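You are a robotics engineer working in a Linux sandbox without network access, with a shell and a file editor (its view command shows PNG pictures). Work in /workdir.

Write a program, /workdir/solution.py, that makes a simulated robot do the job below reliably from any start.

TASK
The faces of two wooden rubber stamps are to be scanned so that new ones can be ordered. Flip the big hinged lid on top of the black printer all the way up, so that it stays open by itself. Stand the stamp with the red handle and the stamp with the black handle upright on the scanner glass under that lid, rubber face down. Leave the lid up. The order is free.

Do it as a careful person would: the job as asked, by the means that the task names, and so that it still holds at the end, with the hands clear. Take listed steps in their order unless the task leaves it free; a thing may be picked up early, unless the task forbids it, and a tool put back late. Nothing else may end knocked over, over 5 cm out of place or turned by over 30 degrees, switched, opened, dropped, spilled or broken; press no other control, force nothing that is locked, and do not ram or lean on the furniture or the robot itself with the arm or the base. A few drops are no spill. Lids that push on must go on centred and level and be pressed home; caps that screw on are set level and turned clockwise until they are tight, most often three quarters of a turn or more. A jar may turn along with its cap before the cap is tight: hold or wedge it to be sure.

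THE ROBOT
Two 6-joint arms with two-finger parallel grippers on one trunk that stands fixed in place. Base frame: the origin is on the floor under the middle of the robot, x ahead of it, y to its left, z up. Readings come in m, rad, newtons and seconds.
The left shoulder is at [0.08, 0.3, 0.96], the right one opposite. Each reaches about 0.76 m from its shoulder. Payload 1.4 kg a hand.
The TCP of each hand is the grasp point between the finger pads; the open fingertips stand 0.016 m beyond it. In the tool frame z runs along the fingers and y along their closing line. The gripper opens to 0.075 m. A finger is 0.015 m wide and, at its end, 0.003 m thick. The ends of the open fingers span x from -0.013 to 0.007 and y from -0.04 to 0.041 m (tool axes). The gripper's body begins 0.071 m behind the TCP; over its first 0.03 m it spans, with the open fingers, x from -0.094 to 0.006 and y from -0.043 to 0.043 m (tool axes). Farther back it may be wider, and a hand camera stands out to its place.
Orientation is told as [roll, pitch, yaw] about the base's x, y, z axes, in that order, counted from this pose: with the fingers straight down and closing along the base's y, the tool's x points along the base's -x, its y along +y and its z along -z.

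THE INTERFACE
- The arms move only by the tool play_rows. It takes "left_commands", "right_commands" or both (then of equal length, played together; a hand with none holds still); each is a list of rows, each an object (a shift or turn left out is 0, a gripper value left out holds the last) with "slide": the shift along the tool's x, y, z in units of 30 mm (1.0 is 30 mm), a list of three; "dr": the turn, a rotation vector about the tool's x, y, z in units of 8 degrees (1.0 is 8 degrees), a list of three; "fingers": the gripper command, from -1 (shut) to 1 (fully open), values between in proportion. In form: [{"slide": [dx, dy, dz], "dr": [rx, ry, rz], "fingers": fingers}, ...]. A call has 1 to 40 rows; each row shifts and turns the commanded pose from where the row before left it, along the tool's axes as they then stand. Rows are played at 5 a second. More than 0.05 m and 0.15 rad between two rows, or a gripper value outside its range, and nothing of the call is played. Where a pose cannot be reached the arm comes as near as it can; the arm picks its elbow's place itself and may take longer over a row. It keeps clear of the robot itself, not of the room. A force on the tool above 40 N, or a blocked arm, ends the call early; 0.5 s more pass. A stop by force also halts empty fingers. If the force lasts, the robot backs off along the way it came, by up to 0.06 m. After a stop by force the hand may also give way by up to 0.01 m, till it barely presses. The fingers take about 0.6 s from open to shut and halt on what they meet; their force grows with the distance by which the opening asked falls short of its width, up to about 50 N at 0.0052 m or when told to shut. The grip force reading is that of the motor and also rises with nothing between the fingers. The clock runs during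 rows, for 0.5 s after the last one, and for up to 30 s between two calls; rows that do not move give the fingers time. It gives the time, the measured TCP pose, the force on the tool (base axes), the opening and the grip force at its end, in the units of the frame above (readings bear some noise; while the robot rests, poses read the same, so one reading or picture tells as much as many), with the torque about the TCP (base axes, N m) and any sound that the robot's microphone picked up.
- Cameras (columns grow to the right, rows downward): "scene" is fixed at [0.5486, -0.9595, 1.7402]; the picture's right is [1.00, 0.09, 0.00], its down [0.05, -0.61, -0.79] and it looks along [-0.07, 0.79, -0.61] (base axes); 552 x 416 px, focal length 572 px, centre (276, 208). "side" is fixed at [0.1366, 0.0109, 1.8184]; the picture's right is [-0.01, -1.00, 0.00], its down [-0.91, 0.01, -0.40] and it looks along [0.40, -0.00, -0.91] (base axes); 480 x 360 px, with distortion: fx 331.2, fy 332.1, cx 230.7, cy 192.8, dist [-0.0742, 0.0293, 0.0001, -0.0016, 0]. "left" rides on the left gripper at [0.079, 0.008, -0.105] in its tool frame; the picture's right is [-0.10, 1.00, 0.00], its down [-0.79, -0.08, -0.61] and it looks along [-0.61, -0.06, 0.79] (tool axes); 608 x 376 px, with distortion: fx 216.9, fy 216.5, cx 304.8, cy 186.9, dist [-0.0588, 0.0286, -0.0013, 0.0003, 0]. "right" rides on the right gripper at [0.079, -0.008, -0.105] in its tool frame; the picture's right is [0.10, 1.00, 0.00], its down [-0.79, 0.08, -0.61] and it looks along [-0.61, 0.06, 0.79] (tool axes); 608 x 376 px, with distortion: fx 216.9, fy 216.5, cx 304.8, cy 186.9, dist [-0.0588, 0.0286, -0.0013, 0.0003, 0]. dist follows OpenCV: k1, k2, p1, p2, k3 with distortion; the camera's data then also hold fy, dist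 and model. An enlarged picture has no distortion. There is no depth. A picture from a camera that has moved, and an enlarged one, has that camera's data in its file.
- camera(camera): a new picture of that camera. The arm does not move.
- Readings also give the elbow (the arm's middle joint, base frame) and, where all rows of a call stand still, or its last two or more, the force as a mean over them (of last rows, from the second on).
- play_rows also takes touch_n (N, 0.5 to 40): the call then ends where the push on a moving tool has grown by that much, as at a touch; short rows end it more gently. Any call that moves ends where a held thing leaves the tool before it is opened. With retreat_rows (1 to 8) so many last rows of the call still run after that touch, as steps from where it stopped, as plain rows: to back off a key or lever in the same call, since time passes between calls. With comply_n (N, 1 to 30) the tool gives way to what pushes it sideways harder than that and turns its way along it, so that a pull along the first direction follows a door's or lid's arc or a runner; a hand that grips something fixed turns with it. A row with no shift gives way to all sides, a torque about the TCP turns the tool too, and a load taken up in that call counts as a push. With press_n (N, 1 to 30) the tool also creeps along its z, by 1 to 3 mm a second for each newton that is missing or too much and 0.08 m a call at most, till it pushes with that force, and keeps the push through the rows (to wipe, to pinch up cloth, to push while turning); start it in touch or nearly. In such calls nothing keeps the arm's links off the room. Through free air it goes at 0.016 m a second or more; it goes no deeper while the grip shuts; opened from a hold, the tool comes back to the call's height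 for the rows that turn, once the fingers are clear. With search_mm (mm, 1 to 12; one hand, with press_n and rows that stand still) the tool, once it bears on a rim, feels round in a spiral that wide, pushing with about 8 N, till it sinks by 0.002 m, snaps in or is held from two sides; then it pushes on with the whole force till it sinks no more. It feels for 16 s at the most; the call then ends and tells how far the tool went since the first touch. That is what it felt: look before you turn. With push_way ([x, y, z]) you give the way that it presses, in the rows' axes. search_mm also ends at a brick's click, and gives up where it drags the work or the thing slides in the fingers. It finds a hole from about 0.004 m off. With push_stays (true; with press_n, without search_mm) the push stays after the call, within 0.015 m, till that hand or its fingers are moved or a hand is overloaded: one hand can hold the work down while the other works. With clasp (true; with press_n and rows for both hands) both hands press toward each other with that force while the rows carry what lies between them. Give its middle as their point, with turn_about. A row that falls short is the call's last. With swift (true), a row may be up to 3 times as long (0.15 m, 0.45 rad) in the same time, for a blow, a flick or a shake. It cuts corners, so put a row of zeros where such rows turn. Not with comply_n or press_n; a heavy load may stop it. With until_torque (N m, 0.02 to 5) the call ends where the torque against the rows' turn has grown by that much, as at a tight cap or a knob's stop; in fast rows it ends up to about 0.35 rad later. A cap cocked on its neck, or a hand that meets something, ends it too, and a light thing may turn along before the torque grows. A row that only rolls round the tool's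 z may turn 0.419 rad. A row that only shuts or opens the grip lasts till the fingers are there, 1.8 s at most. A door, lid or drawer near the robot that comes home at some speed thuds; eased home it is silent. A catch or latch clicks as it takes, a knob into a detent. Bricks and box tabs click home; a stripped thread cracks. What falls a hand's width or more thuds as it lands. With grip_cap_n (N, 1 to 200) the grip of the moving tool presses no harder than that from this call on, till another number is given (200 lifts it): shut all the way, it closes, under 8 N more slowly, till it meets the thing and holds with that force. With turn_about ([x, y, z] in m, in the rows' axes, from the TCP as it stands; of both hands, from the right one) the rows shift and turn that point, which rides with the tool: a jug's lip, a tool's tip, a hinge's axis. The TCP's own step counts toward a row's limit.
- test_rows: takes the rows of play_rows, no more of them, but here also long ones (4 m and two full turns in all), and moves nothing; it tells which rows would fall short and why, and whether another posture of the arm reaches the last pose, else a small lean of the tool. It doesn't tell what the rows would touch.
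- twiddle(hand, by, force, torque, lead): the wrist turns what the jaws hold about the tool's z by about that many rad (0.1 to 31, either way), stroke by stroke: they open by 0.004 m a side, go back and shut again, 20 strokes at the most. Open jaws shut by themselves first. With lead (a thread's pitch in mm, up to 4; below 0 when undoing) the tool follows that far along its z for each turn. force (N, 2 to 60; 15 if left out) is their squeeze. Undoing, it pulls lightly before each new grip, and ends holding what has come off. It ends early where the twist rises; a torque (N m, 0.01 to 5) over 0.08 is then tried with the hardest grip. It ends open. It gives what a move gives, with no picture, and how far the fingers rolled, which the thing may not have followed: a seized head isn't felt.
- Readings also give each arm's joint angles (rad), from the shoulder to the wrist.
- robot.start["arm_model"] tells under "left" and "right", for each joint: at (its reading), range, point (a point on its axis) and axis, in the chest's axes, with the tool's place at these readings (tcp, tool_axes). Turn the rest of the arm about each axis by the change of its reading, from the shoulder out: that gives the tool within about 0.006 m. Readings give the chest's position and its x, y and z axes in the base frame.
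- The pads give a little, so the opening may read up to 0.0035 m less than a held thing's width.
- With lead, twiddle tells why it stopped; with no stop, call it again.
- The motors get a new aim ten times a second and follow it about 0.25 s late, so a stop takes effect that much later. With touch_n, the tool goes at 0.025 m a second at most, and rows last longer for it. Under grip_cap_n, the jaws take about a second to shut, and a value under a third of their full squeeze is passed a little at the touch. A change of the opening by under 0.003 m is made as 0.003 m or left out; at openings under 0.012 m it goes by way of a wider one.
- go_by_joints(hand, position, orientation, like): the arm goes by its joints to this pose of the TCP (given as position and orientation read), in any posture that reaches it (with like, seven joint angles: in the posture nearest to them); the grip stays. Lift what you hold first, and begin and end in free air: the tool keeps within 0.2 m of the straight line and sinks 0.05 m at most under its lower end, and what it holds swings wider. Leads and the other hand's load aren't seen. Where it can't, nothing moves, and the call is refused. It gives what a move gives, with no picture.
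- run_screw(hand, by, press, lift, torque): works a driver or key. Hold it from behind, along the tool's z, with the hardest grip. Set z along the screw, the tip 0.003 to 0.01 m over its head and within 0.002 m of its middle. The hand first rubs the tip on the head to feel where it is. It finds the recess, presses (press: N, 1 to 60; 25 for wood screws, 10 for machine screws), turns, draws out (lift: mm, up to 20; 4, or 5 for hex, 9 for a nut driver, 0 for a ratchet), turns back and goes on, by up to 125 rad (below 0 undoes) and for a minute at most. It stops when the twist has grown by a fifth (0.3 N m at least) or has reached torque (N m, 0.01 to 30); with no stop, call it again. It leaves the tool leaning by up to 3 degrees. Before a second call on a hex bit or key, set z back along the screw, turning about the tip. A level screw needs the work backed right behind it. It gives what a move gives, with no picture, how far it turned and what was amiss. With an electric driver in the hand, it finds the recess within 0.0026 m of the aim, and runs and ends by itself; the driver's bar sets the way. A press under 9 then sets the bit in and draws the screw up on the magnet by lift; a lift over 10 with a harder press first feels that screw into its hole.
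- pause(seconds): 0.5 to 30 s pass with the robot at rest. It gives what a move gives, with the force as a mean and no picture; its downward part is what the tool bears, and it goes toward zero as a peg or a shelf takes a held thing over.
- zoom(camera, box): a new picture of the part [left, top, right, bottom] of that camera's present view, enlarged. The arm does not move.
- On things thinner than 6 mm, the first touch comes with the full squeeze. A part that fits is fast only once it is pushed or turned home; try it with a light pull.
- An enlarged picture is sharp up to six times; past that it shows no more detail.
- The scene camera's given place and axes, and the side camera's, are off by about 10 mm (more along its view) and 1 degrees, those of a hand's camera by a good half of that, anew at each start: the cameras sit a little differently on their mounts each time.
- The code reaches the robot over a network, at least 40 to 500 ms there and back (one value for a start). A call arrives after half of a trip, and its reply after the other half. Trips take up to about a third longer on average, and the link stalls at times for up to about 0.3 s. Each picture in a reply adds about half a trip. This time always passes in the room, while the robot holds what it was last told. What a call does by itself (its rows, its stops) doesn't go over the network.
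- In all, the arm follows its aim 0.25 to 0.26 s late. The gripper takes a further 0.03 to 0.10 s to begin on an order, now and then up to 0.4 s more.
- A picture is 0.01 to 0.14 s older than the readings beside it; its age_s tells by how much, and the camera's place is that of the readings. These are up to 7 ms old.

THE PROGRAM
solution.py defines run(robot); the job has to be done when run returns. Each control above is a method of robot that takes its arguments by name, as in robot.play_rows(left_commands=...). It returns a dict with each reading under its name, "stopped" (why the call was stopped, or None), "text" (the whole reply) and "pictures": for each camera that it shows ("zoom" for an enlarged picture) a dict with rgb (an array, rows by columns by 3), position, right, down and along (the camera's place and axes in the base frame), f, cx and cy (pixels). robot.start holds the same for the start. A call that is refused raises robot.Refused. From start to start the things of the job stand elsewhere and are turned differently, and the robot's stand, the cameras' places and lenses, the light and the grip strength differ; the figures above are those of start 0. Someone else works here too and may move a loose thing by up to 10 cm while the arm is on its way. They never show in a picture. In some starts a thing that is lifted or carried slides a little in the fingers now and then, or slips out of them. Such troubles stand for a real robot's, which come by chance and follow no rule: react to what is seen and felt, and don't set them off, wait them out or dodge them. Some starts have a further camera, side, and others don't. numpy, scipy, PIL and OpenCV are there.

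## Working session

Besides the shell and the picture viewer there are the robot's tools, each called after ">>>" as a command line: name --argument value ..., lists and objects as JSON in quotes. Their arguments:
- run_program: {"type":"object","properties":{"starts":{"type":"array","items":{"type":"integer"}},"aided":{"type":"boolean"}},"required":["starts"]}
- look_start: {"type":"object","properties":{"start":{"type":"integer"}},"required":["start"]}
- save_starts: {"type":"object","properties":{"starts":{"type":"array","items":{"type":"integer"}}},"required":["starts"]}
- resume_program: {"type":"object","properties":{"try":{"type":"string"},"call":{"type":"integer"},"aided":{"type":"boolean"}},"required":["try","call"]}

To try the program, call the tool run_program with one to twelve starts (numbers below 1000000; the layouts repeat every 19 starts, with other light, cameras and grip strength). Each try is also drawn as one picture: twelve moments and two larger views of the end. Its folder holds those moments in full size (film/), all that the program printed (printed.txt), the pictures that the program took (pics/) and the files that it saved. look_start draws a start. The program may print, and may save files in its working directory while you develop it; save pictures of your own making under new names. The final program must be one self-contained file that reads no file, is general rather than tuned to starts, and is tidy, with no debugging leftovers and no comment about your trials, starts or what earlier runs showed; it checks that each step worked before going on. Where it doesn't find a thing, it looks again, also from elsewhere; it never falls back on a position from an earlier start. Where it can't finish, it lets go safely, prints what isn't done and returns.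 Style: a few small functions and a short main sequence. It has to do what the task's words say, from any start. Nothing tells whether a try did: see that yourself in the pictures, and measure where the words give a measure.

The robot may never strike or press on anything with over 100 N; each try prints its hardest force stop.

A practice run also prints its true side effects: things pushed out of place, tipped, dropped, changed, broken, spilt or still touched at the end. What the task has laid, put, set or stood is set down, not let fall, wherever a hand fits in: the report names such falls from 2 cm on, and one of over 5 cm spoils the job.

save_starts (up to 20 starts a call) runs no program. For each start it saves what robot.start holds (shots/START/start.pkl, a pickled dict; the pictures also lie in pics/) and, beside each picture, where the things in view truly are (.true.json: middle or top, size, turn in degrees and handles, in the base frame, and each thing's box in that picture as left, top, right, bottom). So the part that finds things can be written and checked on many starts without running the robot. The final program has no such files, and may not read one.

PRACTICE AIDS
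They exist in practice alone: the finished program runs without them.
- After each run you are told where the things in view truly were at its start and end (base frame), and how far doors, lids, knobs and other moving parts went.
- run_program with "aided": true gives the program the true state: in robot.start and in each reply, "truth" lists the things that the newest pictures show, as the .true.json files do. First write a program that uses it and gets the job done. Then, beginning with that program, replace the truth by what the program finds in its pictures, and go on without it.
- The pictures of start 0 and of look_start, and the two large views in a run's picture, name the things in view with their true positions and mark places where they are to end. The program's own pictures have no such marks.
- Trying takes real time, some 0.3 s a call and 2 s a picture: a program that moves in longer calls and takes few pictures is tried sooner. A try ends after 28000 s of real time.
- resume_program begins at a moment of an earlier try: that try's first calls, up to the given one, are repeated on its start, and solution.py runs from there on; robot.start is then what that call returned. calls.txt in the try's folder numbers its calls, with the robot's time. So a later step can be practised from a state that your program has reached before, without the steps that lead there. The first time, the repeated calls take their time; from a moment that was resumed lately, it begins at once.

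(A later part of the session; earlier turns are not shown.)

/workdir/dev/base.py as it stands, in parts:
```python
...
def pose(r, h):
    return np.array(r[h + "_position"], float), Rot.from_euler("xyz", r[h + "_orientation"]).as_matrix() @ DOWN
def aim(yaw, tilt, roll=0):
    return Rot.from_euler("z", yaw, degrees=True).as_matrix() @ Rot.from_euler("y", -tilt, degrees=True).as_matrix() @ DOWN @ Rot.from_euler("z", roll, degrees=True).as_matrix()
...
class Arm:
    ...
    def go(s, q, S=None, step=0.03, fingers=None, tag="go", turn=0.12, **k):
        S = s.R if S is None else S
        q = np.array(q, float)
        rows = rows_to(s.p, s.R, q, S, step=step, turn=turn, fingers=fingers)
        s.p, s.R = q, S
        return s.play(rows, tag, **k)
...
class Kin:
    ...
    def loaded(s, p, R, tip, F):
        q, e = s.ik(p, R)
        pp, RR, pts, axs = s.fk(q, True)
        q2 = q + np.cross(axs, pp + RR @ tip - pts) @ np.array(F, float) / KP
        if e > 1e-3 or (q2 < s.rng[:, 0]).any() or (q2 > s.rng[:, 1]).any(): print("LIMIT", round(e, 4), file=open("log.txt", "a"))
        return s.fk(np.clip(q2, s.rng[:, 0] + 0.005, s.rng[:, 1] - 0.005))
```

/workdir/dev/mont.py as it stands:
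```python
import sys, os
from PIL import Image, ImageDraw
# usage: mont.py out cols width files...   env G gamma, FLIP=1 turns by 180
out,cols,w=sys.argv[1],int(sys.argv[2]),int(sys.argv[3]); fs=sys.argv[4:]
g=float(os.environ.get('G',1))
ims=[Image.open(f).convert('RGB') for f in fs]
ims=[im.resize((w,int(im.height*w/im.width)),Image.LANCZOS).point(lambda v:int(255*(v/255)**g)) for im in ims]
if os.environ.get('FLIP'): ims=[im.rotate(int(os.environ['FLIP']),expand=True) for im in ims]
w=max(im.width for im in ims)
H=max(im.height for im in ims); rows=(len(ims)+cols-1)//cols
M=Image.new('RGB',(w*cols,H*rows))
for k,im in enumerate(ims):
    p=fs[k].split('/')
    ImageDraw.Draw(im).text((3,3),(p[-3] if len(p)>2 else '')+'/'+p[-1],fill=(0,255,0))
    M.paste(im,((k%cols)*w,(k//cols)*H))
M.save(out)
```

>>> run_program --starts '[33,17]' --aided true

```text
start 33: the program ran to its end; ended at 252 s after 175 calls; force stops 0; side effects: printer lid was not taken as far as it goes; picture: runs/018_start33/film.png
truly, at the start (base frame, m): scanner lid middle [0.614, -0.02, 0.855], turned to -0.0 degrees (shut 0.0, open 88.0); paid stamp middle [0.391, 0.247, 0.754], turned 147.0 degrees; scanner glass top [0.613, -0.02, 0.842], turned -90.0 degrees; true copy stamp middle [0.472, 0.342, 0.754], turned -40.0 degrees; printer power key middle [0.511, -0.204, 0.864], slid to -0.0 (shut 0.0, open 0.002); printer copy key middle [0.537, -0.204, 0.864], slid to -0.0 (shut 0.0, open 0.002); handwritten note middle [0.495, -0.354, 0.75], its own corners [[0.402, -0.402, 0.75], [0.576, -0.421, 0.75], [0.588, -0.306, 0.75], [0.414, -0.288, 0.75]], 100% lying open; printer test page key middle [0.563, -0.204, 0.864], slid to -0.0 (shut 0.0, open 0.002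); printer head cleaning key middle [0.589, -0.204, 0.864], slid to -0.0 (shut 0.0, open 0.002); usb lead middle [0.494, -0.493, 0.768]; power strip switch middle [0.617, -0.381, 0.783], turned to 12.0 degrees (shut -12.0, open 12.0); printer output flap middle [0.485, -0.052, 0.787], turned to 0.0 degrees (shut 0.0, open 88.0); printer plug middle [0.661, -0.371, 0.784], turned 12.0 degrees; power strip middle [0.661, -0.371, 0.765], turned 12.0 degrees; paper slip middle [0.374, -0.045, 0.72], its own corners [[0.365, -0.095, 0.72], [0.424, -0.03, 0.72], [0.384, 0.006, 0.72], [0.325, -0.059, 0.72]], 100% lying open; calculator zero key middle [0.411, -0.587, 0.781], slid to -0.0 (shut 0.0, open 0.002)
truly, at the end (base frame, m): scanner lid middle [0.614, -0.02, 0.855], turned to -0.0 degrees (shut 0.0, open 88.0); paid stamp middle [0.391, 0.247, 0.754], turned 147.0 degrees; scanner glass top [0.613, -0.02, 0.842], turned -90.0 degrees; true copy stamp middle [0.472, 0.342, 0.754], turned -40.0 degrees; printer output flap middle [0.486, -0.052, 0.787], turned to 0.0 degrees (shut 0.0, open 88.0); printer power key middle [0.511, -0.204, 0.864], slid to -0.0 (shut 0.0, open 0.002); printer copy key middle [0.537, -0.204, 0.864], slid to -0.0 (shut 0.0, open 0.002); printer test page key middle [0.563, -0.204, 0.864], slid to -0.0 (shut 0.0, open 0.002); printer head cleaning key middle [0.589, -0.204, 0.864], slid to -0.0 (shut 0.0, open 0.002); paper cassette middle [0.559, -0.052, 0.734], slid to 0.0 (shut 0.0, open 0.165); wad of copy paper middle [0.573, -0.052, 0.733], turned -90.0 degrees; printer middle [0.631, -0.052, 0.794], turned -90.0 degrees; paper slip middle [0.374, -0.045, 0.72], its own corners [[0.365, -0.095, 0.72], [0.424, -0.03, 0.72], [0.384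, 0.006, 0.72], [0.325, -0.059, 0.72]], 100% lying open; ink port flap middle [0.741, -0.202, 0.871], turned to -0.0 degrees (shut 0.0, open 100.0); document folder middle [0.67, 0.29, 0.726], turned 3.0 degrees; handwritten note middle [0.495, -0.354, 0.75], its own corners [[0.402, -0.402, 0.75], [0.576, -0.421, 0.75], [0.588, -0.306, 0.75], [0.414, -0.288, 0.75]], 100% lying open
truly, parts that move: scanner lid turns from 0 (shut) to 88 (open) degrees: -0 at the start, -0 to 0.1 on the way, -0 at the end; printer power key slides from 0 (shut) to 2 (open) mm: -0 at the start, -0 to -0 on the way, -0 at the end; printer copy key slides from 0 (shut) to 2 (open) mm: -0 at the start, -0 to -0 on the way, -0 at the end; printer test page key slides from 0 (shut) to 2 (open) mm: -0 at the start, -0 to -0 on the way, -0 at the end; printer head cleaning key slides from 0 (shut) to 2 (open) mm: -0 at the start, -0 to -0 on the way, -0 at the end; power strip switch turns from -12 (shut) to 12 (open) degrees: 12 at the start, 12 to 12 on the way, 12 at the end; printer output flap turns from 0 (shut) to 88 (open) degrees: 0 at the start, 0 to 0 on the way, 0 at the end; calculator zero key slides from 0 (shut) to 2 (open) mm: -0 at the start, -0 to -0 on the way, -0 at the end
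(-12, 65, -90) top 0.8773 face -13.7 at -14.4 ledge [  2.6   0.4 -24. ] seat [  4.   -1.  -20.3] held 0.0
(-22, 65, -90) top 0.8740 face -14.5 at -13.4 ledge [  2.3  -1.  -24.8] seat [  4.2  -2.3 -21.3] held 0.1
(-32, 65, -90) top 0.8698 face -15.3 at -14.7 ledge [  2.4   0.3 -24.7] seat [  4.1  -1.4 -21.7] held 0.0
(-12, 65, -82) top 0.8781 face -13.0 at -19.1 ledge [  1.9  -3.4 -24.8] seat [  3.8  -4.5 -21.2] held 0.1
(-22, 65, -82) top 0.8745 face -13.8 at -16.3 ledge [  2.4  -1.9 -25.4] seat [  3.7  -3.2 -22.3] held 0.0
(-22, 58, -90) top 0.8732 face -12.3 at -17.1 ledge [  1.8  -2.5 -24.6] seat [  3.4  -4.1 -20.7] held 0.1
(-22, 72, -90) top 0.8785 face -15.3 at -17.4 ledge [  3.5  -5.4 -28. ] seat [  5.3  -6.2 -24.9] held 0.1
(0, 65, -80) top 0.8840 face -12.1 at -19.0 ledge [  2.1  -6.4 -26.1] seat [  3.4  -7.2 -22.7] held 0.1
(-22, 65, -98) top 0.8803 face -14.0 at -18.2 ledge [  1.8  -7.3 -30.8] seat [  3.4  -8.1 -28.1] slipped at -2,9 -0.0

start 17: the program ran to its end; ended at 285 s after 179 calls; force stops 0; side effects: printer lid was not taken as far as it goes; picture: runs/018_start17/film.png
truly, at the start (base frame, m): scanner lid middle [0.714, -0.02, 0.855], turned to -0.0 degrees (shut 0.0, open 88.0); paid stamp middle [0.449, 0.249, 0.754], turned -60.0 degrees; scanner glass top [0.713, -0.02, 0.842], turned -90.0 degrees; true copy stamp middle [0.611, 0.412, 0.754], turned -62.0 degrees; printer power key middle [0.611, -0.204, 0.864], slid to -0.0 (shut 0.0, open 0.002); handwritten note middle [0.595, -0.354, 0.75], its own corners [[0.502, -0.402, 0.75], [0.676, -0.421, 0.75], [0.688, -0.306, 0.75], [0.514, -0.288, 0.75]], 100% lying open; printer copy key middle [0.637, -0.204, 0.864], slid to -0.0 (shut 0.0, open 0.002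); printer test page key middle [0.663, -0.204, 0.864], slid to -0.0 (shut 0.0, open 0.002); usb lead middle [0.594, -0.493, 0.768]; printer head cleaning key middle [0.689, -0.204, 0.864], slid to -0.0 (shut 0.0, open 0.002); paper slip middle [0.474, -0.045, 0.72], its own corners [[0.465, -0.095, 0.72], [0.524, -0.03, 0.72], [0.484, 0.006, 0.72], [0.425, -0.059, 0.72]], 100% lying open; printer output flap middle [0.585, -0.052, 0.787], turned to 0.0 degrees (shut 0.0, open 88.0); calculator zero key middle [0.511, -0.587, 0.781], slid to -0.0 (shut 0.0, open 0.002); calculator point key middle [0.53, -0.59, 0.781], slid to -0.0 (shut 0.0, open 0.002); calculator double zero key middle [0.507, -0.607, 0.781], slid to -0.0 (shut 0.0, open 0.002); calculator all clear key middle [0.549, -0.594, 0.781], slid to -0.0 (shut 0.0, open 0.002)
truly, at the end (base frame, m): scanner lid middle [0.716, -0.02, 0.855], turned to -0.0 degrees (shut 0.0, open 88.0); paid stamp middle [0.449, 0.249, 0.754], turned -60.0 degrees; scanner glass top [0.715, -0.02, 0.842], turned -90.0 degrees; true copy stamp middle [0.611, 0.412, 0.754], turned -62.0 degrees; printer power key middle [0.615, -0.205, 0.864], slid to -0.0 (shut 0.0, open 0.002); printer copy key middle [0.641, -0.205, 0.864], slid to -0.0 (shut 0.0, open 0.002); printer test page key middle [0.667, -0.205, 0.864], slid to -0.0 (shut 0.0, open 0.002); printer head cleaning key middle [0.693, -0.204, 0.864], slid to -0.0 (shut 0.0, open 0.002); printer output flap middle [0.588, -0.053, 0.787], turned to 0.0 degrees (shut 0.0, open 88.0); paper cassette middle [0.662, -0.053, 0.734], slid to 0.0 (shut 0.0, open 0.165); wad of copy paper middle [0.675, -0.053, 0.733], turned -90.0 degrees; printer middle [0.733, -0.052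, 0.794], turned -90.0 degrees; paper slip middle [0.474, -0.045, 0.72], its own corners [[0.465, -0.095, 0.72], [0.524, -0.03, 0.72], [0.484, 0.006, 0.72], [0.425, -0.059, 0.72]], 100% lying open; handwritten note middle [0.595, -0.354, 0.75], its own corners [[0.502, -0.402, 0.75], [0.676, -0.421, 0.75], [0.688, -0.306, 0.75], [0.514, -0.288, 0.75]], 100% lying open; ink port flap middle [0.844, -0.201, 0.871], turned to -0.0 degrees (shut 0.0, open 100.0); printer cord middle [0.783, -0.288, 0.763]
truly, parts that move: scanner lid turns from 0 (shut) to 88 (open) degrees: -0 at the start, -0 to 0.1 on the way, -0 at the end; printer power key slides from 0 (shut) to 2 (open) mm: -0 at the start, -0 to -0 on the way, -0 at the end; printer copy key slides from 0 (shut) to 2 (open) mm: -0 at the start, -0 to -0 on the way, -0 at the end; printer test page key slides from 0 (shut) to 2 (open) mm: -0 at the start, -0 to -0 on the way, -0 at the end; printer head cleaning key slides from 0 (shut) to 2 (open) mm: -0 at the start, -0 to -0 on the way, -0 at the end; printer output flap turns from 0 (shut) to 88 (open) degrees: 0 at the start, 0 to 0 on the way, 0 at the end; calculator zero key slides from 0 (shut) to 2 (open) mm: -0 at the start, -0 to -0 on the way, -0 at the end; calculator point key slides from 0 (shut) to 2 (open) mm: -0 at the start, -0 to -0 on the way, -0 at the end
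(-12, 65, -90) top 0.8732 face -5.2 at -15.1 ledge [  3.1  -0.6 -23.8] seat [  4.1  -0.7 -20.7] held 0.1
(-22, 65, -90) top 0.8709 face -5.1 at -16.8 ledge [  2.8  -1.3 -24.2] seat [  3.7  -0.7 -21.4] held 0.1
(-32, 65, -90) top 0.8685 face -5.8 at -15.4 ledge [  2.6  -0.7 -24.8] seat [  3.9  -1.  -22.5] held 0.1
(-12, 65, -82) top 0.8742 face -4.7 at -20.9 ledge [  2.2  -2.2 -25.2] seat [  3.2  -1.8 -21.7] held 0.1
(-22, 65, -82) top 0.8716 face -5.2 at -16.8 ledge [  2.4  -2.1 -25. ] seat [  3.6  -1.8 -21.8] held 0.1
(-22, 58, -90) top 0.8697 face -4.3 at -17.8 ledge [  2.1  -2.4 -24.4] seat [  3.3  -2.3 -21. ] held 0.1
(-22, 72, -90) top 0.8737 face -6.0 at -15.4 ledge [  3.4  -4.3 -25.6] seat [  4.8  -4.1 -22.9] held 0.1
(0, 65, -80) top 0.8773 face -4.8 at -20.5 ledge [  4.5  -5.2 -24.8] seat [  5.5  -5.3 -21.6] held 0.1
(-22, 65, -98) top 0.8731 face -2.2 at -16.4 ledge [  2.7  -4.9 -25.8] seat [  3.8  -5.  -23.4] slipped at -2,9 -0.0
```

```bash
cd /workdir; python3 dev/mont.py /tmp/m.png 3 560 shots/{1,2,4,5,8,10,12,14,16,17,18,3}/pics/000_left.png
```

```text
(no output)
```

View /tmp/m.png

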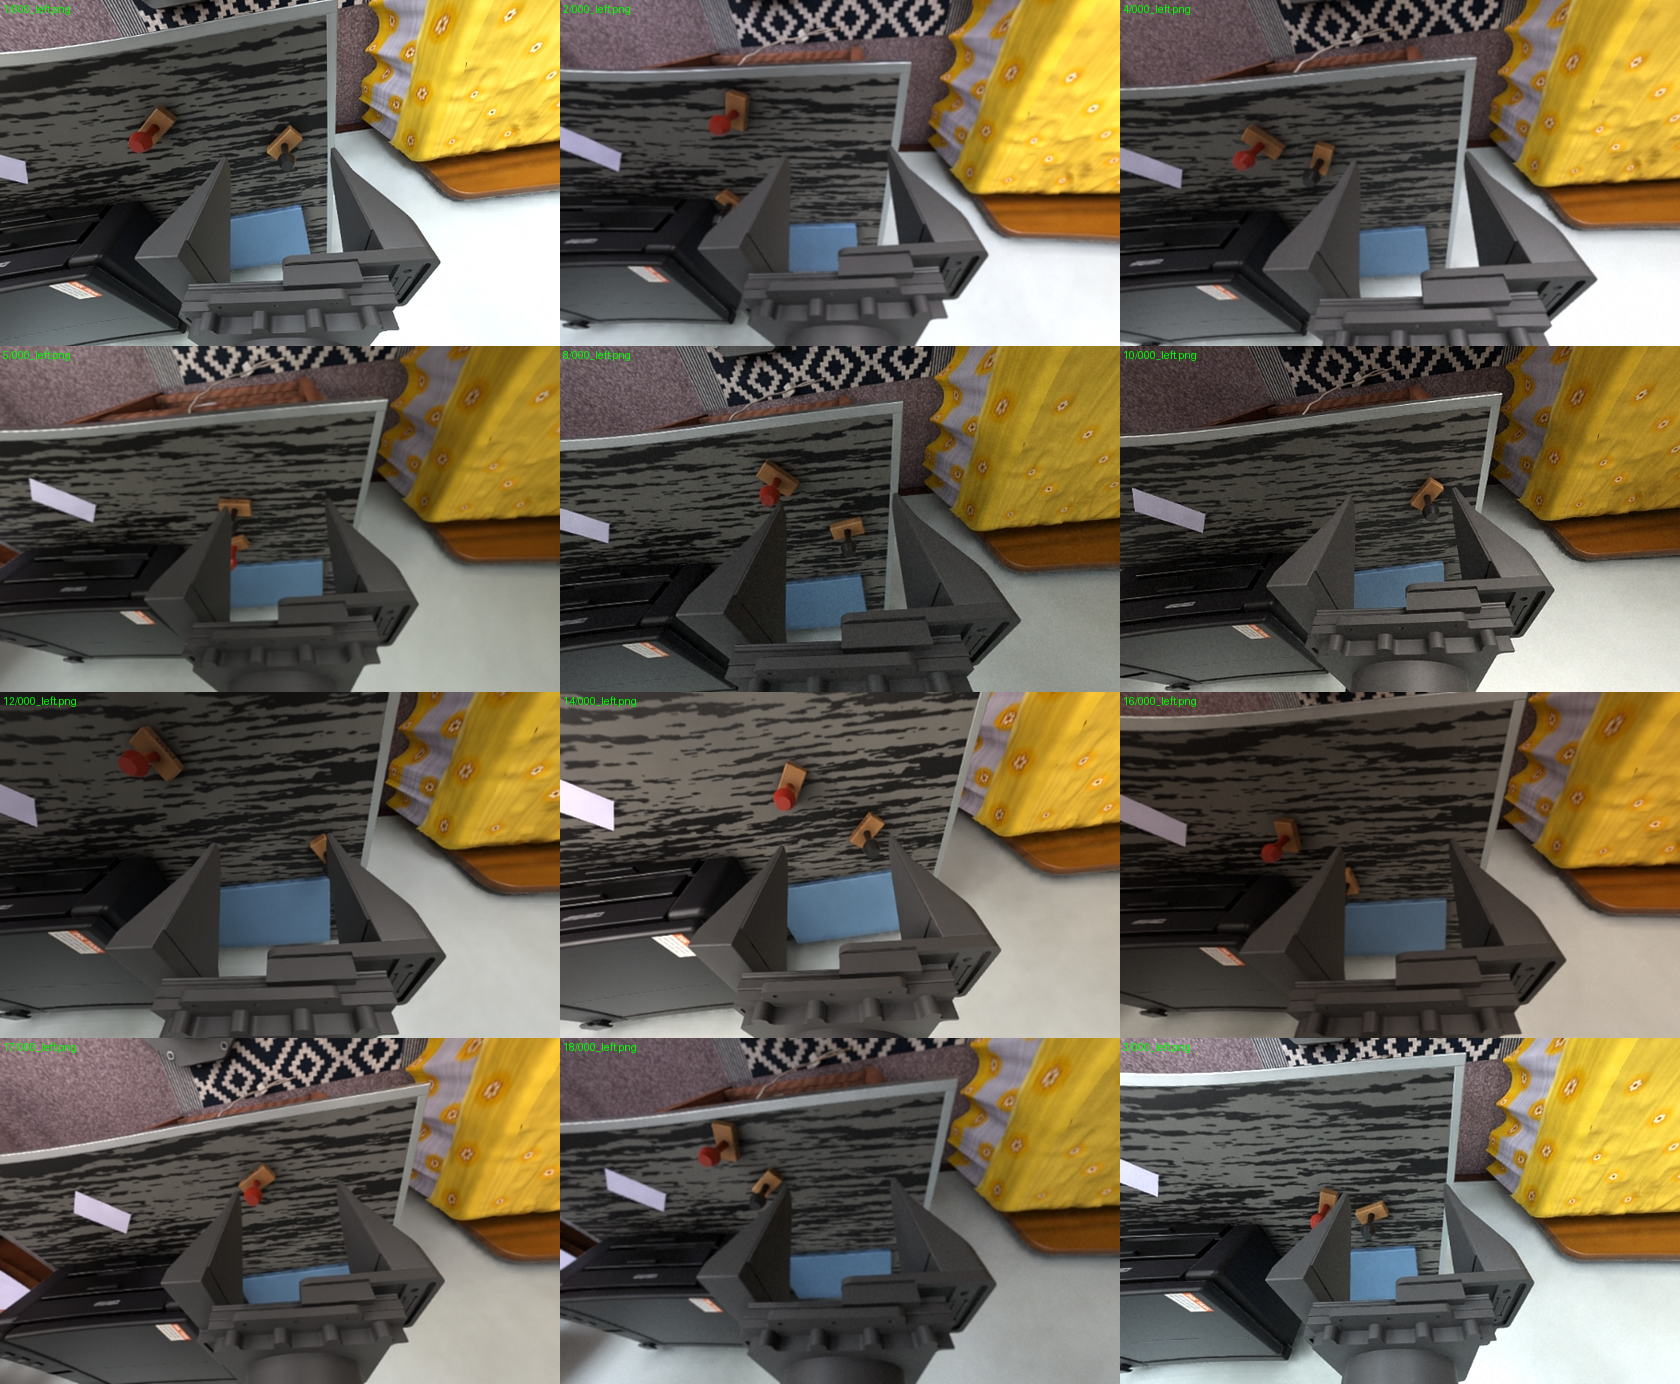

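```bash
cd /workdir; cat > dev/collect.py <<'EOF'
DATA = []
def project(pic, P):
    M = np.array([pic["right"], pic["down"], pic["along"]]); c = M @ (np.array(P) - np.array(pic["position"]))
    return np.array([pic["cx"] + pic["f"] * c[0] / c[2], pic["cy"] + pic["f"] * c[1] / c[2]]), c[2]
def run(robot):
    r = robot.start
    T = {t["name"]: t for t in r["truth"]}
    lid = np.array(T["scanner lid"]["centre"])
    A = Arm(robot, "left"); K = Kin(r, "left")
    def to(t, S, **k): A.go(*K.loaded(np.array(t), S, np.zeros(3), (0, 0, 0)), **k)
    def shot(tag, P=None, size=0.07):
        rep = robot.camera(camera="left"); pic = rep["pictures"]["left"]
        item = {"tag": tag, "pic": pic, "P": P, "truth": T, "pose": pose(A.r, "left")}
        if P is not None:
            u, d = project(pic, P); hw = pic["f"] * size / d
            box = [int(max(0, u[0] - hw)), int(max(0, u[1] - hw * 0.62)), int(min(608, u[0] + hw)), int(min(376, u[1] + hw * 0.62))]
            try: item["zoom"] = robot.zoom(camera="left", box=box)["pictures"]["zoom"]
            except robot.Refused as e: print(tag, box, e)
        DATA.append(item)
    to([0.33, 0.25, 0.98], aim(-10, 20), fingers=-1); shot("over")
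    lab = lid + [-0.10, 0.13, 0.009]
    yaw = np.degrees(np.arctan2(lab[1] - 0.3, lab[0] - 0.06)); u = np.array([np.cos(np.radians(yaw)), np.sin(np.radians(yaw)), 0])
    to(lab - 0.016 * u + [0, 0, 0.10], aim(yaw, 35), fingers=1); shot("label", lab)
    for name in ("paid stamp", "true copy stamp"):
        s = np.array(T[name]["centre"]); s[2] = 0.775
        yaw = np.degrees(np.arctan2(s[1] - 0.3, s[0] - 0.06)); u = np.array([np.cos(np.radians(yaw)), np.sin(np.radians(yaw)), 0])
        S = aim(yaw, 58)
        to(s - 0.06 * u + [0, 0, 0.17], S)
        to(s - 0.06 * u + [0, 0, 0.06], S, step=0.02); shot("hover " + name, s - [0, 0, 0.044])
        to(s - 0.0 * u + [0, 0, 0.045], S, step=0.02); shot("near " + name, s - [0, 0, 0.044])
        to(s - 0.0 * u + [0, 0, 0.17], S)
    pickle.dump(DATA, open("data.pkl", "wb"))
EOF
cat dev/base.py dev/collect.py > solution.py
```

```text
(no output)
```

>>> run_program --starts '[2,12,16,22,36]' --aided true

```text
start 2: the program ran to its end; ended at 20 s after 21 calls; force stops 0; side effects: printer lid was not taken as far as it goes; picture: runs/019_start2/film.png
truly, at the start (base frame, m): scanner lid middle [0.714, -0.12, 0.855], turned to -0.0 degrees (shut 0.0, open 88.0); paid stamp middle [0.41, 0.15, 0.754], turned 158.0 degrees; scanner glass top [0.713, -0.12, 0.842], turned -90.0 degrees; true copy stamp middle [0.592, 0.072, 0.754], turned -146.0 degrees; printer power key middle [0.611, -0.304, 0.864], slid to -0.0 (shut 0.0, open 0.002); paper slip middle [0.474, -0.145, 0.72], its own corners [[0.465, -0.195, 0.72], [0.524, -0.13, 0.72], [0.484, -0.094, 0.72], [0.425, -0.159, 0.72]], 100% lying open; printer copy key middle [0.637, -0.304, 0.864], slid to -0.0 (shut 0.0, open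 0.002); printer output flap middle [0.585, -0.152, 0.787], turned to 0.0 degrees (shut 0.0, open 88.0); printer test page key middle [0.663, -0.304, 0.864], slid to -0.0 (shut 0.0, open 0.002); handwritten note middle [0.595, -0.454, 0.75], its own corners [[0.502, -0.502, 0.75], [0.676, -0.521, 0.75], [0.688, -0.406, 0.75], [0.514, -0.388, 0.75]], 100% lying open; printer head cleaning key middle [0.689, -0.304, 0.864], slid to -0.0 (shut 0.0, open 0.002); paper cassette middle [0.659, -0.152, 0.734], slid to 0.0 (shut 0.0, open 0.165); wad of copy paper middle [0.673, -0.152, 0.733], turned -90.0 degrees; usb lead middle [0.594, -0.593, 0.768]; power strip switch middle [0.717, -0.481, 0.783], turned to 12.0 degrees (shut -12.0, open 12.0); printer middle [0.731, -0.152, 0.794], turned -90.0 degrees
truly, at the end (base frame, m): scanner lid middle [0.714, -0.12, 0.855], turned to -0.0 degrees (shut 0.0, open 88.0); paid stamp middle [0.41, 0.15, 0.754], turned 158.0 degrees; scanner glass top [0.713, -0.12, 0.842], turned -90.0 degrees; true copy stamp middle [0.592, 0.072, 0.754], turned -146.0 degrees; printer power key middle [0.611, -0.304, 0.864], slid to -0.0 (shut 0.0, open 0.002); paper slip middle [0.474, -0.145, 0.72], its own corners [[0.465, -0.195, 0.72], [0.524, -0.13, 0.72], [0.484, -0.094, 0.72], [0.425, -0.159, 0.72]], 100% lying open; printer copy key middle [0.637, -0.304, 0.864], slid to -0.0 (shut 0.0, open 0.002); printer output flap middle [0.585, -0.152, 0.787], turned to 0.0 degrees (shut 0.0, open 88.0); printer test page key middle [0.663, -0.304, 0.864], slid to -0.0 (shut 0.0, open 0.002); handwritten note middle [0.595, -0.454, 0.75], its own corners [[0.502, -0.502, 0.75], [0.676, -0.521, 0.75], [0.688, -0.406, 0.75], [0.514, -0.388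, 0.75]], 100% lying open; printer head cleaning key middle [0.689, -0.304, 0.864], slid to -0.0 (shut 0.0, open 0.002); document folder middle [0.77, 0.19, 0.726], turned 3.0 degrees; paper cassette middle [0.659, -0.152, 0.734], slid to 0.0 (shut 0.0, open 0.165); wad of copy paper middle [0.673, -0.152, 0.733], turned -90.0 degrees; printer middle [0.731, -0.152, 0.794], turned -90.0 degrees; usb lead middle [0.594, -0.593, 0.768]
truly, parts that move: scanner lid turns from 0 (shut) to 88 (open) degrees: -0 at the start, -0 to -0 on the way, -0 at the end; printer power key slides from 0 (shut) to 2 (open) mm: -0 at the start, -0 to -0 on the way, -0 at the end; printer copy key slides from 0 (shut) to 2 (open) mm: -0 at the start, -0 to -0 on the way, -0 at the end; printer output flap turns from 0 (shut) to 88 (open) degrees: 0 at the start, 0 to 0 on the way, 0 at the end; printer test page key slides from 0 (shut) to 2 (open) mm: -0 at the start, -0 to -0 on the way, -0 at the end; printer head cleaning key slides from 0 (shut) to 2 (open) mm: -0 at the start, -0 to -0 on the way, -0 at the end; paper cassette slides from 0 (shut) to 165 (open) mm: 0 at the start, 0 to 0 on the way, 0 at the end; power strip switch turns from -12 (shut) to 12 (open) degrees: 12 at the start, 12 to 12 on the way, 12 at the end

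start 12: the program ran to its end; ended at 26 s after 21 calls; force stops 0; side effects: printer lid was not taken as far as it goes; picture: runs/019_start12/film.png
truly, at the start (base frame, m): scanner lid middle [0.614, -0.07, 0.855], turned to -0.0 degrees (shut 0.0, open 88.0); paid stamp middle [0.348, 0.164, 0.754], turned -153.0 degrees; scanner glass top [0.613, -0.07, 0.842], turned -90.0 degrees; true copy stamp middle [0.504, 0.362, 0.754], turned -147.0 degrees; printer power key middle [0.511, -0.254, 0.864], slid to -0.0 (shut 0.0, open 0.002); printer copy key middle [0.537, -0.254, 0.864], slid to -0.0 (shut 0.0, open 0.002); printer test page key middle [0.563, -0.254, 0.864], slid to -0.0 (shut 0.0, open 0.002); handwritten note middle [0.495, -0.404, 0.75], its own corners [[0.402, -0.452, 0.75], [0.576, -0.471, 0.75], [0.588, -0.356, 0.75], [0.414, -0.338, 0.75]], 100% lying open; printer head cleaning key middle [0.589, -0.254, 0.864], slid to -0.0 (shut 0.0, open 0.002); printer output flap middle [0.485, -0.102, 0.787], turned to 0.0 degrees (shut 0.0, open 88.0); paper slip middle [0.374, -0.095, 0.72], its own corners [[0.365, -0.145, 0.72], [0.424, -0.08, 0.72], [0.384, -0.044, 0.72], [0.325, -0.109, 0.72]], 100% lying open; power strip switch middle [0.617, -0.431, 0.783], turned to 12.0 degrees (shut -12.0, open 12.0); usb lead middle [0.494, -0.543, 0.768]; paper cassette middle [0.559, -0.102, 0.734], slid to 0.0 (shut 0.0, open 0.165); printer plug middle [0.661, -0.421, 0.784], turned 12.0 degrees; wad of copy paper middle [0.573, -0.102, 0.733], turned -90.0 degrees
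truly, at the end (base frame, m): scanner lid middle [0.614, -0.07, 0.855], turned to -0.0 degrees (shut 0.0, open 88.0); paid stamp middle [0.348, 0.164, 0.754], turned -153.0 degrees; scanner glass top [0.613, -0.07, 0.842], turned -90.0 degrees; true copy stamp middle [0.504, 0.362, 0.754], turned -147.0 degrees; printer power key middle [0.511, -0.254, 0.864], slid to -0.0 (shut 0.0, open 0.002); printer copy key middle [0.537, -0.254, 0.864], slid to -0.0 (shut 0.0, open 0.002); printer test page key middle [0.563, -0.254, 0.864], slid to -0.0 (shut 0.0, open 0.002); handwritten note middle [0.495, -0.404, 0.75], its own corners [[0.402, -0.452, 0.75], [0.576, -0.471, 0.75], [0.588, -0.356, 0.75], [0.414, -0.338, 0.75]], 100% lying open; printer head cleaning key middle [0.589, -0.254, 0.864], slid to -0.0 (shut 0.0, open 0.002); printer output flap middle [0.485, -0.102, 0.787], turned to 0.0 degrees (shut 0.0, open 88.0); paper slip middle [0.374, -0.095, 0.72], its own corners [[0.365, -0.145, 0.72], [0.424, -0.08, 0.72], [0.384, -0.044, 0.72], [0.325, -0.109, 0.72]], 100% lying open; power strip switch middle [0.617, -0.431, 0.783], turned to 12.0 degrees (shut -12.0, open 12.0); usb lead middle [0.494, -0.543, 0.768]; paper cassette middle [0.559, -0.102, 0.734], slid to 0.0 (shut 0.0, open 0.165); document folder middle [0.67, 0.24, 0.726], turned 3.0 degrees; printer plug middle [0.661, -0.421, 0.784], turned 12.0 degrees
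truly, parts that move: scanner lid turns from 0 (shut) to 88 (open) degrees: -0 at the start, -0 to -0 on the way, -0 at the end; printer power key slides from 0 (shut) to 2 (open) mm: -0 at the start, -0 to -0 on the way, -0 at the end; printer copy key slides from 0 (shut) to 2 (open) mm: -0 at the start, -0 to -0 on the way, -0 at the end; printer test page key slides from 0 (shut) to 2 (open) mm: -0 at the start, -0 to -0 on the way, -0 at the end; printer head cleaning key slides from 0 (shut) to 2 (open) mm: -0 at the start, -0 to -0 on the way, -0 at the end; printer output flap turns from 0 (shut) to 88 (open) degrees: 0 at the start, 0 to 0 on the way, 0 at the end; power strip switch turns from -12 (shut) to 12 (open) degrees: 12 at the start, 12 to 12 on the way, 12 at the end; paper cassette slides from 0 (shut) to 165 (open) mm: 0 at the start, 0 to 0 on the way, 0 at the end

start 16: the program ran to its end; ended at 22 s after 21 calls; force stops 0; side effects: printer lid was not taken as far as it goes; picture: runs/019_start16/film.png
truly, at the start (base frame, m): scanner lid middle [0.664, -0.07, 0.855], turned to -0.0 degrees (shut 0.0, open 88.0); paid stamp middle [0.457, 0.122, 0.754], turned -11.0 degrees; scanner glass top [0.663, -0.07, 0.842], turned -90.0 degrees; true copy stamp middle [0.556, 0.192, 0.754], turned 6.0 degrees; printer power key middle [0.561, -0.254, 0.864], slid to -0.0 (shut 0.0, open 0.002); printer copy key middle [0.587, -0.254, 0.864], slid to -0.0 (shut 0.0, open 0.002); printer test page key middle [0.613, -0.254, 0.864], slid to -0.0 (shut 0.0, open 0.002); handwritten note middle [0.545, -0.404, 0.75], its own corners [[0.452, -0.452, 0.75], [0.626, -0.471, 0.75], [0.638, -0.356, 0.75], [0.464, -0.338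, 0.75]], 100% lying open; printer head cleaning key middle [0.639, -0.254, 0.864], slid to -0.0 (shut 0.0, open 0.002); printer output flap middle [0.535, -0.102, 0.787], turned to 0.0 degrees (shut 0.0, open 88.0); paper slip middle [0.424, -0.095, 0.72], its own corners [[0.415, -0.145, 0.72], [0.474, -0.08, 0.72], [0.434, -0.044, 0.72], [0.375, -0.109, 0.72]], 100% lying open; usb lead middle [0.544, -0.543, 0.768]; paper cassette middle [0.609, -0.102, 0.734], slid to 0.0 (shut 0.0, open 0.165); wad of copy paper middle [0.623, -0.102, 0.733], turned -90.0 degrees; printer plug middle [0.711, -0.421, 0.784], turned 12.0 degrees; printer cord middle [0.73, -0.338, 0.763]
truly, at the end (base frame, m): scanner lid middle [0.664, -0.07, 0.855], turned to -0.0 degrees (shut 0.0, open 88.0); paid stamp middle [0.457, 0.122, 0.754], turned -11.0 degrees; scanner glass top [0.663, -0.07, 0.842], turned -90.0 degrees; true copy stamp middle [0.556, 0.192, 0.754], turned 6.0 degrees; printer power key middle [0.561, -0.254, 0.864], slid to -0.0 (shut 0.0, open 0.002); printer copy key middle [0.587, -0.254, 0.864], slid to -0.0 (shut 0.0, open 0.002); printer test page key middle [0.613, -0.254, 0.864], slid to -0.0 (shut 0.0, open 0.002); handwritten note middle [0.545, -0.404, 0.75], its own corners [[0.452, -0.452, 0.75], [0.626, -0.471, 0.75], [0.638, -0.356, 0.75], [0.464, -0.338, 0.75]], 100% lying open; printer head cleaning key middle [0.639, -0.254, 0.864], slid to -0.0 (shut 0.0, open 0.002); printer output flap middle [0.535, -0.102, 0.787], turned to 0.0 degrees (shut 0.0, open 88.0); paper slip middle [0.424, -0.095, 0.72], its own corners [[0.415, -0.145, 0.72], [0.474, -0.08, 0.72], [0.434, -0.044, 0.72], [0.375, -0.109, 0.72]], 100% lying open; document folder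 middle [0.72, 0.24, 0.726], turned 3.0 degrees; usb lead middle [0.544, -0.543, 0.768]; paper cassette middle [0.609, -0.102, 0.734], slid to 0.0 (shut 0.0, open 0.165); wad of copy paper middle [0.623, -0.102, 0.733], turned -90.0 degrees; printer plug middle [0.711, -0.421, 0.784], turned 12.0 degrees
truly, parts that move: scanner lid turns from 0 (shut) to 88 (open) degrees: -0 at the start, -0 to -0 on the way, -0 at the end; printer power key slides from 0 (shut) to 2 (open) mm: -0 at the start, -0 to -0 on the way, -0 at the end; printer copy key slides from 0 (shut) to 2 (open) mm: -0 at the start, -0 to -0 on the way, -0 at the end; printer test page key slides from 0 (shut) to 2 (open) mm: -0 at the start, -0 to -0 on the way, -0 at the end; printer head cleaning key slides from 0 (shut) to 2 (open) mm: -0 at the start, -0 to -0 on the way, -0 at the end; printer output flap turns from 0 (shut) to 88 (open) degrees: 0 at the start, 0 to 0 on the way, 0 at the end; paper cassette slides from 0 (shut) to 165 (open) mm: 0 at the start, 0 to 0 on the way, 0 at the end

start 22: the program ran to its end; ended at 18 s after 21 calls; force stops 0; side effects: printer lid was not taken as far as it goes; picture: runs/019_start22/film.png
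truly, at the start (base frame, m): scanner lid middle [0.664, -0.12, 0.855], turned to -0.0 degrees (shut 0.0, open 88.0); paid stamp middle [0.498, 0.175, 0.754], turned -22.0 degrees; scanner glass top [0.663, -0.12, 0.842], turned -90.0 degrees; true copy stamp middle [0.52, 0.247, 0.754], turned 109.0 degrees; printer power key middle [0.561, -0.304, 0.864], slid to -0.0 (shut 0.0, open 0.002); printer copy key middle [0.587, -0.304, 0.864], slid to -0.0 (shut 0.0, open 0.002); printer test page key middle [0.613, -0.304, 0.864], slid to -0.0 (shut 0.0, open 0.002); printer output flap middle [0.535, -0.152, 0.787], turned to 0.0 degrees (shut 0.0, open 88.0); paper slip middle [0.424, -0.145, 0.72], its own corners [[0.415, -0.195, 0.72], [0.474, -0.13, 0.72], [0.434, -0.094, 0.72], [0.375, -0.159, 0.72]], 100% lying open; printer head cleaning key middle [0.639, -0.304, 0.864], slid to -0.0 (shut 0.0, open 0.002); handwritten note middle [0.545, -0.454, 0.75], its own corners [[0.452, -0.502, 0.75], [0.626, -0.521, 0.75], [0.638, -0.406, 0.75], [0.464, -0.388, 0.75]], 100% lying open; paper cassette middle [0.609, -0.152, 0.734], slid to 0.0 (shut 0.0, open 0.165); wad of copy paper middle [0.623, -0.152, 0.733], turned -90.0 degrees; power strip switch middle [0.667, -0.481, 0.783], turned to 12.0 degrees (shut -12.0, open 12.0); usb lead middle [0.544, -0.593, 0.768]; printer middle [0.681, -0.152, 0.794], turned -90.0 degrees
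truly, at the end (base frame, m): scanner lid middle [0.664, -0.12, 0.855], turned to -0.0 degrees (shut 0.0, open 88.0); paid stamp middle [0.498, 0.175, 0.754], turned -22.0 degrees; scanner glass top [0.663, -0.12, 0.842], turned -90.0 degrees; true copy stamp middle [0.52, 0.247, 0.754], turned 109.0 degrees; printer power key middle [0.561, -0.304, 0.864], slid to -0.0 (shut 0.0, open 0.002); printer copy key middle [0.587, -0.304, 0.864], slid to -0.0 (shut 0.0, open 0.002); printer test page key middle [0.613, -0.304, 0.864], slid to -0.0 (shut 0.0, open 0.002); printer output flap middle [0.535, -0.152, 0.787], turned to 0.0 degrees (shut 0.0, open 88.0); paper slip middle [0.424, -0.145, 0.72], its own corners [[0.415, -0.195, 0.72], [0.474, -0.13, 0.72], [0.434, -0.094, 0.72], [0.375, -0.159, 0.72]], 100% lying open; printer head cleaning key middle [0.639, -0.304, 0.864], slid to -0.0 (shut 0.0, open 0.002); handwritten note middle [0.545, -0.454, 0.75], its own corners [[0.452, -0.502, 0.75], [0.626, -0.521, 0.75], [0.638, -0.406, 0.75], [0.464, -0.388, 0.75]], 100% lying open; document folder middle [0.72, 0.19, 0.726], turned 3.0 degrees; paper cassette middle [0.609, -0.152, 0.734], slid to 0.0 (shut 0.0, open 0.165); wad of copy paper middle [0.623, -0.152, 0.733], turned -90.0 degrees; power strip switch middle [0.667, -0.481, 0.783], turned to 12.0 degrees (shut -12.0, open 12.0); usb lead middle [0.544, -0.593, 0.768]
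truly, parts that move: scanner lid turns from 0 (shut) to 88 (open) degrees: -0 at the start, -0 to -0 on the way, -0 at the end; printer power key slides from 0 (shut) to 2 (open) mm: -0 at the start, -0 to -0 on the way, -0 at the end; printer copy key slides from 0 (shut) to 2 (open) mm: -0 at the start, -0 to -0 on the way, -0 at the end; printer test page key slides from 0 (shut) to 2 (open) mm: -0 at the start, -0 to -0 on the way, -0 at the end; printer output flap turns from 0 (shut) to 88 (open) degrees: 0 at the start, 0 to 0 on the way, 0 at the end; printer head cleaning key slides from 0 (shut) to 2 (open) mm: -0 at the start, -0 to -0 on the way, -0 at the end; paper cassette slides from 0 (shut) to 165 (open) mm: 0 at the start, 0 to 0 on the way, 0 at the end; power strip switch turns from -12 (shut) to 12 (open) degrees: 12 at the start, 12 to 12 on the way, 12 at the end

start 36: the program ran to its end; ended at 20 s after 21 calls; force stops 0; side effects: printer lid was not taken as far as it goes; picture: runs/019_start36/film.png
truly, at the start (base frame, m): scanner lid middle [0.714, -0.02, 0.855], turned to -0.0 degrees (shut 0.0, open 88.0); paid stamp middle [0.449, 0.249, 0.754], turned -60.0 degrees; scanner glass top [0.713, -0.02, 0.842], turned -90.0 degrees; true copy stamp middle [0.611, 0.412, 0.754], turned -62.0 degrees; printer power key middle [0.611, -0.204, 0.864], slid to -0.0 (shut 0.0, open 0.002); handwritten note middle [0.595, -0.354, 0.75], its own corners [[0.502, -0.402, 0.75], [0.676, -0.421, 0.75], [0.688, -0.306, 0.75], [0.514, -0.288, 0.75]], 100% lying open; printer copy key middle [0.637, -0.204, 0.864], slid to -0.0 (shut 0.0, open 0.002); printer test page key middle [0.663, -0.204, 0.864], slid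 to -0.0 (shut 0.0, open 0.002); usb lead middle [0.594, -0.493, 0.768]; printer head cleaning key middle [0.689, -0.204, 0.864], slid to -0.0 (shut 0.0, open 0.002); paper slip middle [0.474, -0.045, 0.72], its own corners [[0.465, -0.095, 0.72], [0.524, -0.03, 0.72], [0.484, 0.006, 0.72], [0.425, -0.059, 0.72]], 100% lying open; printer output flap middle [0.585, -0.052, 0.787], turned to 0.0 degrees (shut 0.0, open 88.0); calculator zero key middle [0.511, -0.587, 0.781], slid to -0.0 (shut 0.0, open 0.002); calculator point key middle [0.53, -0.59, 0.781], slid to -0.0 (shut 0.0, open 0.002); calculator double zero key middle [0.507, -0.607, 0.781], slid to -0.0 (shut 0.0, open 0.002); power strip switch middle [0.717, -0.381, 0.783], turned to 12.0 degrees (shut -12.0, open 12.0)
truly, at the end (base frame, m): scanner lid middle [0.714, -0.02, 0.855], turned to -0.0 degrees (shut 0.0, open 88.0); paid stamp middle [0.449, 0.249, 0.754], turned -60.0 degrees; scanner glass top [0.713, -0.02, 0.842], turned -90.0 degrees; true copy stamp middle [0.611, 0.412, 0.754], turned -62.0 degrees; printer power key middle [0.611, -0.204, 0.864], slid to -0.0 (shut 0.0, open 0.002); handwritten note middle [0.595, -0.354, 0.75], its own corners [[0.502, -0.402, 0.75], [0.676, -0.421, 0.75], [0.688, -0.306, 0.75], [0.514, -0.288, 0.75]], 100% lying open; printer copy key middle [0.637, -0.204, 0.864], slid to -0.0 (shut 0.0, open 0.002); document folder middle [0.77, 0.29, 0.726], turned 3.0 degrees; printer test page key middle [0.663, -0.204, 0.864], slid to -0.0 (shut 0.0, open 0.002); usb lead middle [0.594, -0.493, 0.768]; printer head cleaning key middle [0.689, -0.204, 0.864], slid to -0.0 (shut 0.0, open 0.002); paper slip middle [0.474, -0.045, 0.72], its own corners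 [[0.465, -0.095, 0.72], [0.524, -0.03, 0.72], [0.484, 0.006, 0.72], [0.425, -0.059, 0.72]], 100% lying open; printer output flap middle [0.585, -0.052, 0.787], turned to 0.0 degrees (shut 0.0, open 88.0); calculator zero key middle [0.511, -0.587, 0.781], slid to -0.0 (shut 0.0, open 0.002); calculator point key middle [0.53, -0.59, 0.781], slid to -0.0 (shut 0.0, open 0.002); calculator double zero key middle [0.507, -0.607, 0.781], slid to -0.0 (shut 0.0, open 0.002)
truly, parts that move: scanner lid turns from 0 (shut) to 88 (open) degrees: -0 at the start, -0 to -0 on the way, -0 at the end; printer power key slides from 0 (shut) to 2 (open) mm: -0 at the start, -0 to -0 on the way, -0 at the end; printer copy key slides from 0 (shut) to 2 (open) mm: -0 at the start, -0 to -0 on the way, -0 at the end; printer test page key slides from 0 (shut) to 2 (open) mm: -0 at the start, -0 to -0 on the way, -0 at the end; printer head cleaning key slides from 0 (shut) to 2 (open) mm: -0 at the start, -0 to -0 on the way, -0 at the end; printer output flap turns from 0 (shut) to 88 (open) degrees: 0 at the start, 0 to 0 on the way, 0 at the end; calculator zero key slides from 0 (shut) to 2 (open) mm: -0 at the start, -0 to -0 on the way, -0 at the end; calculator point key slides from 0 (shut) to 2 (open) mm: -0 at the start, -0 to -0 on the way, -0 at the end
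```

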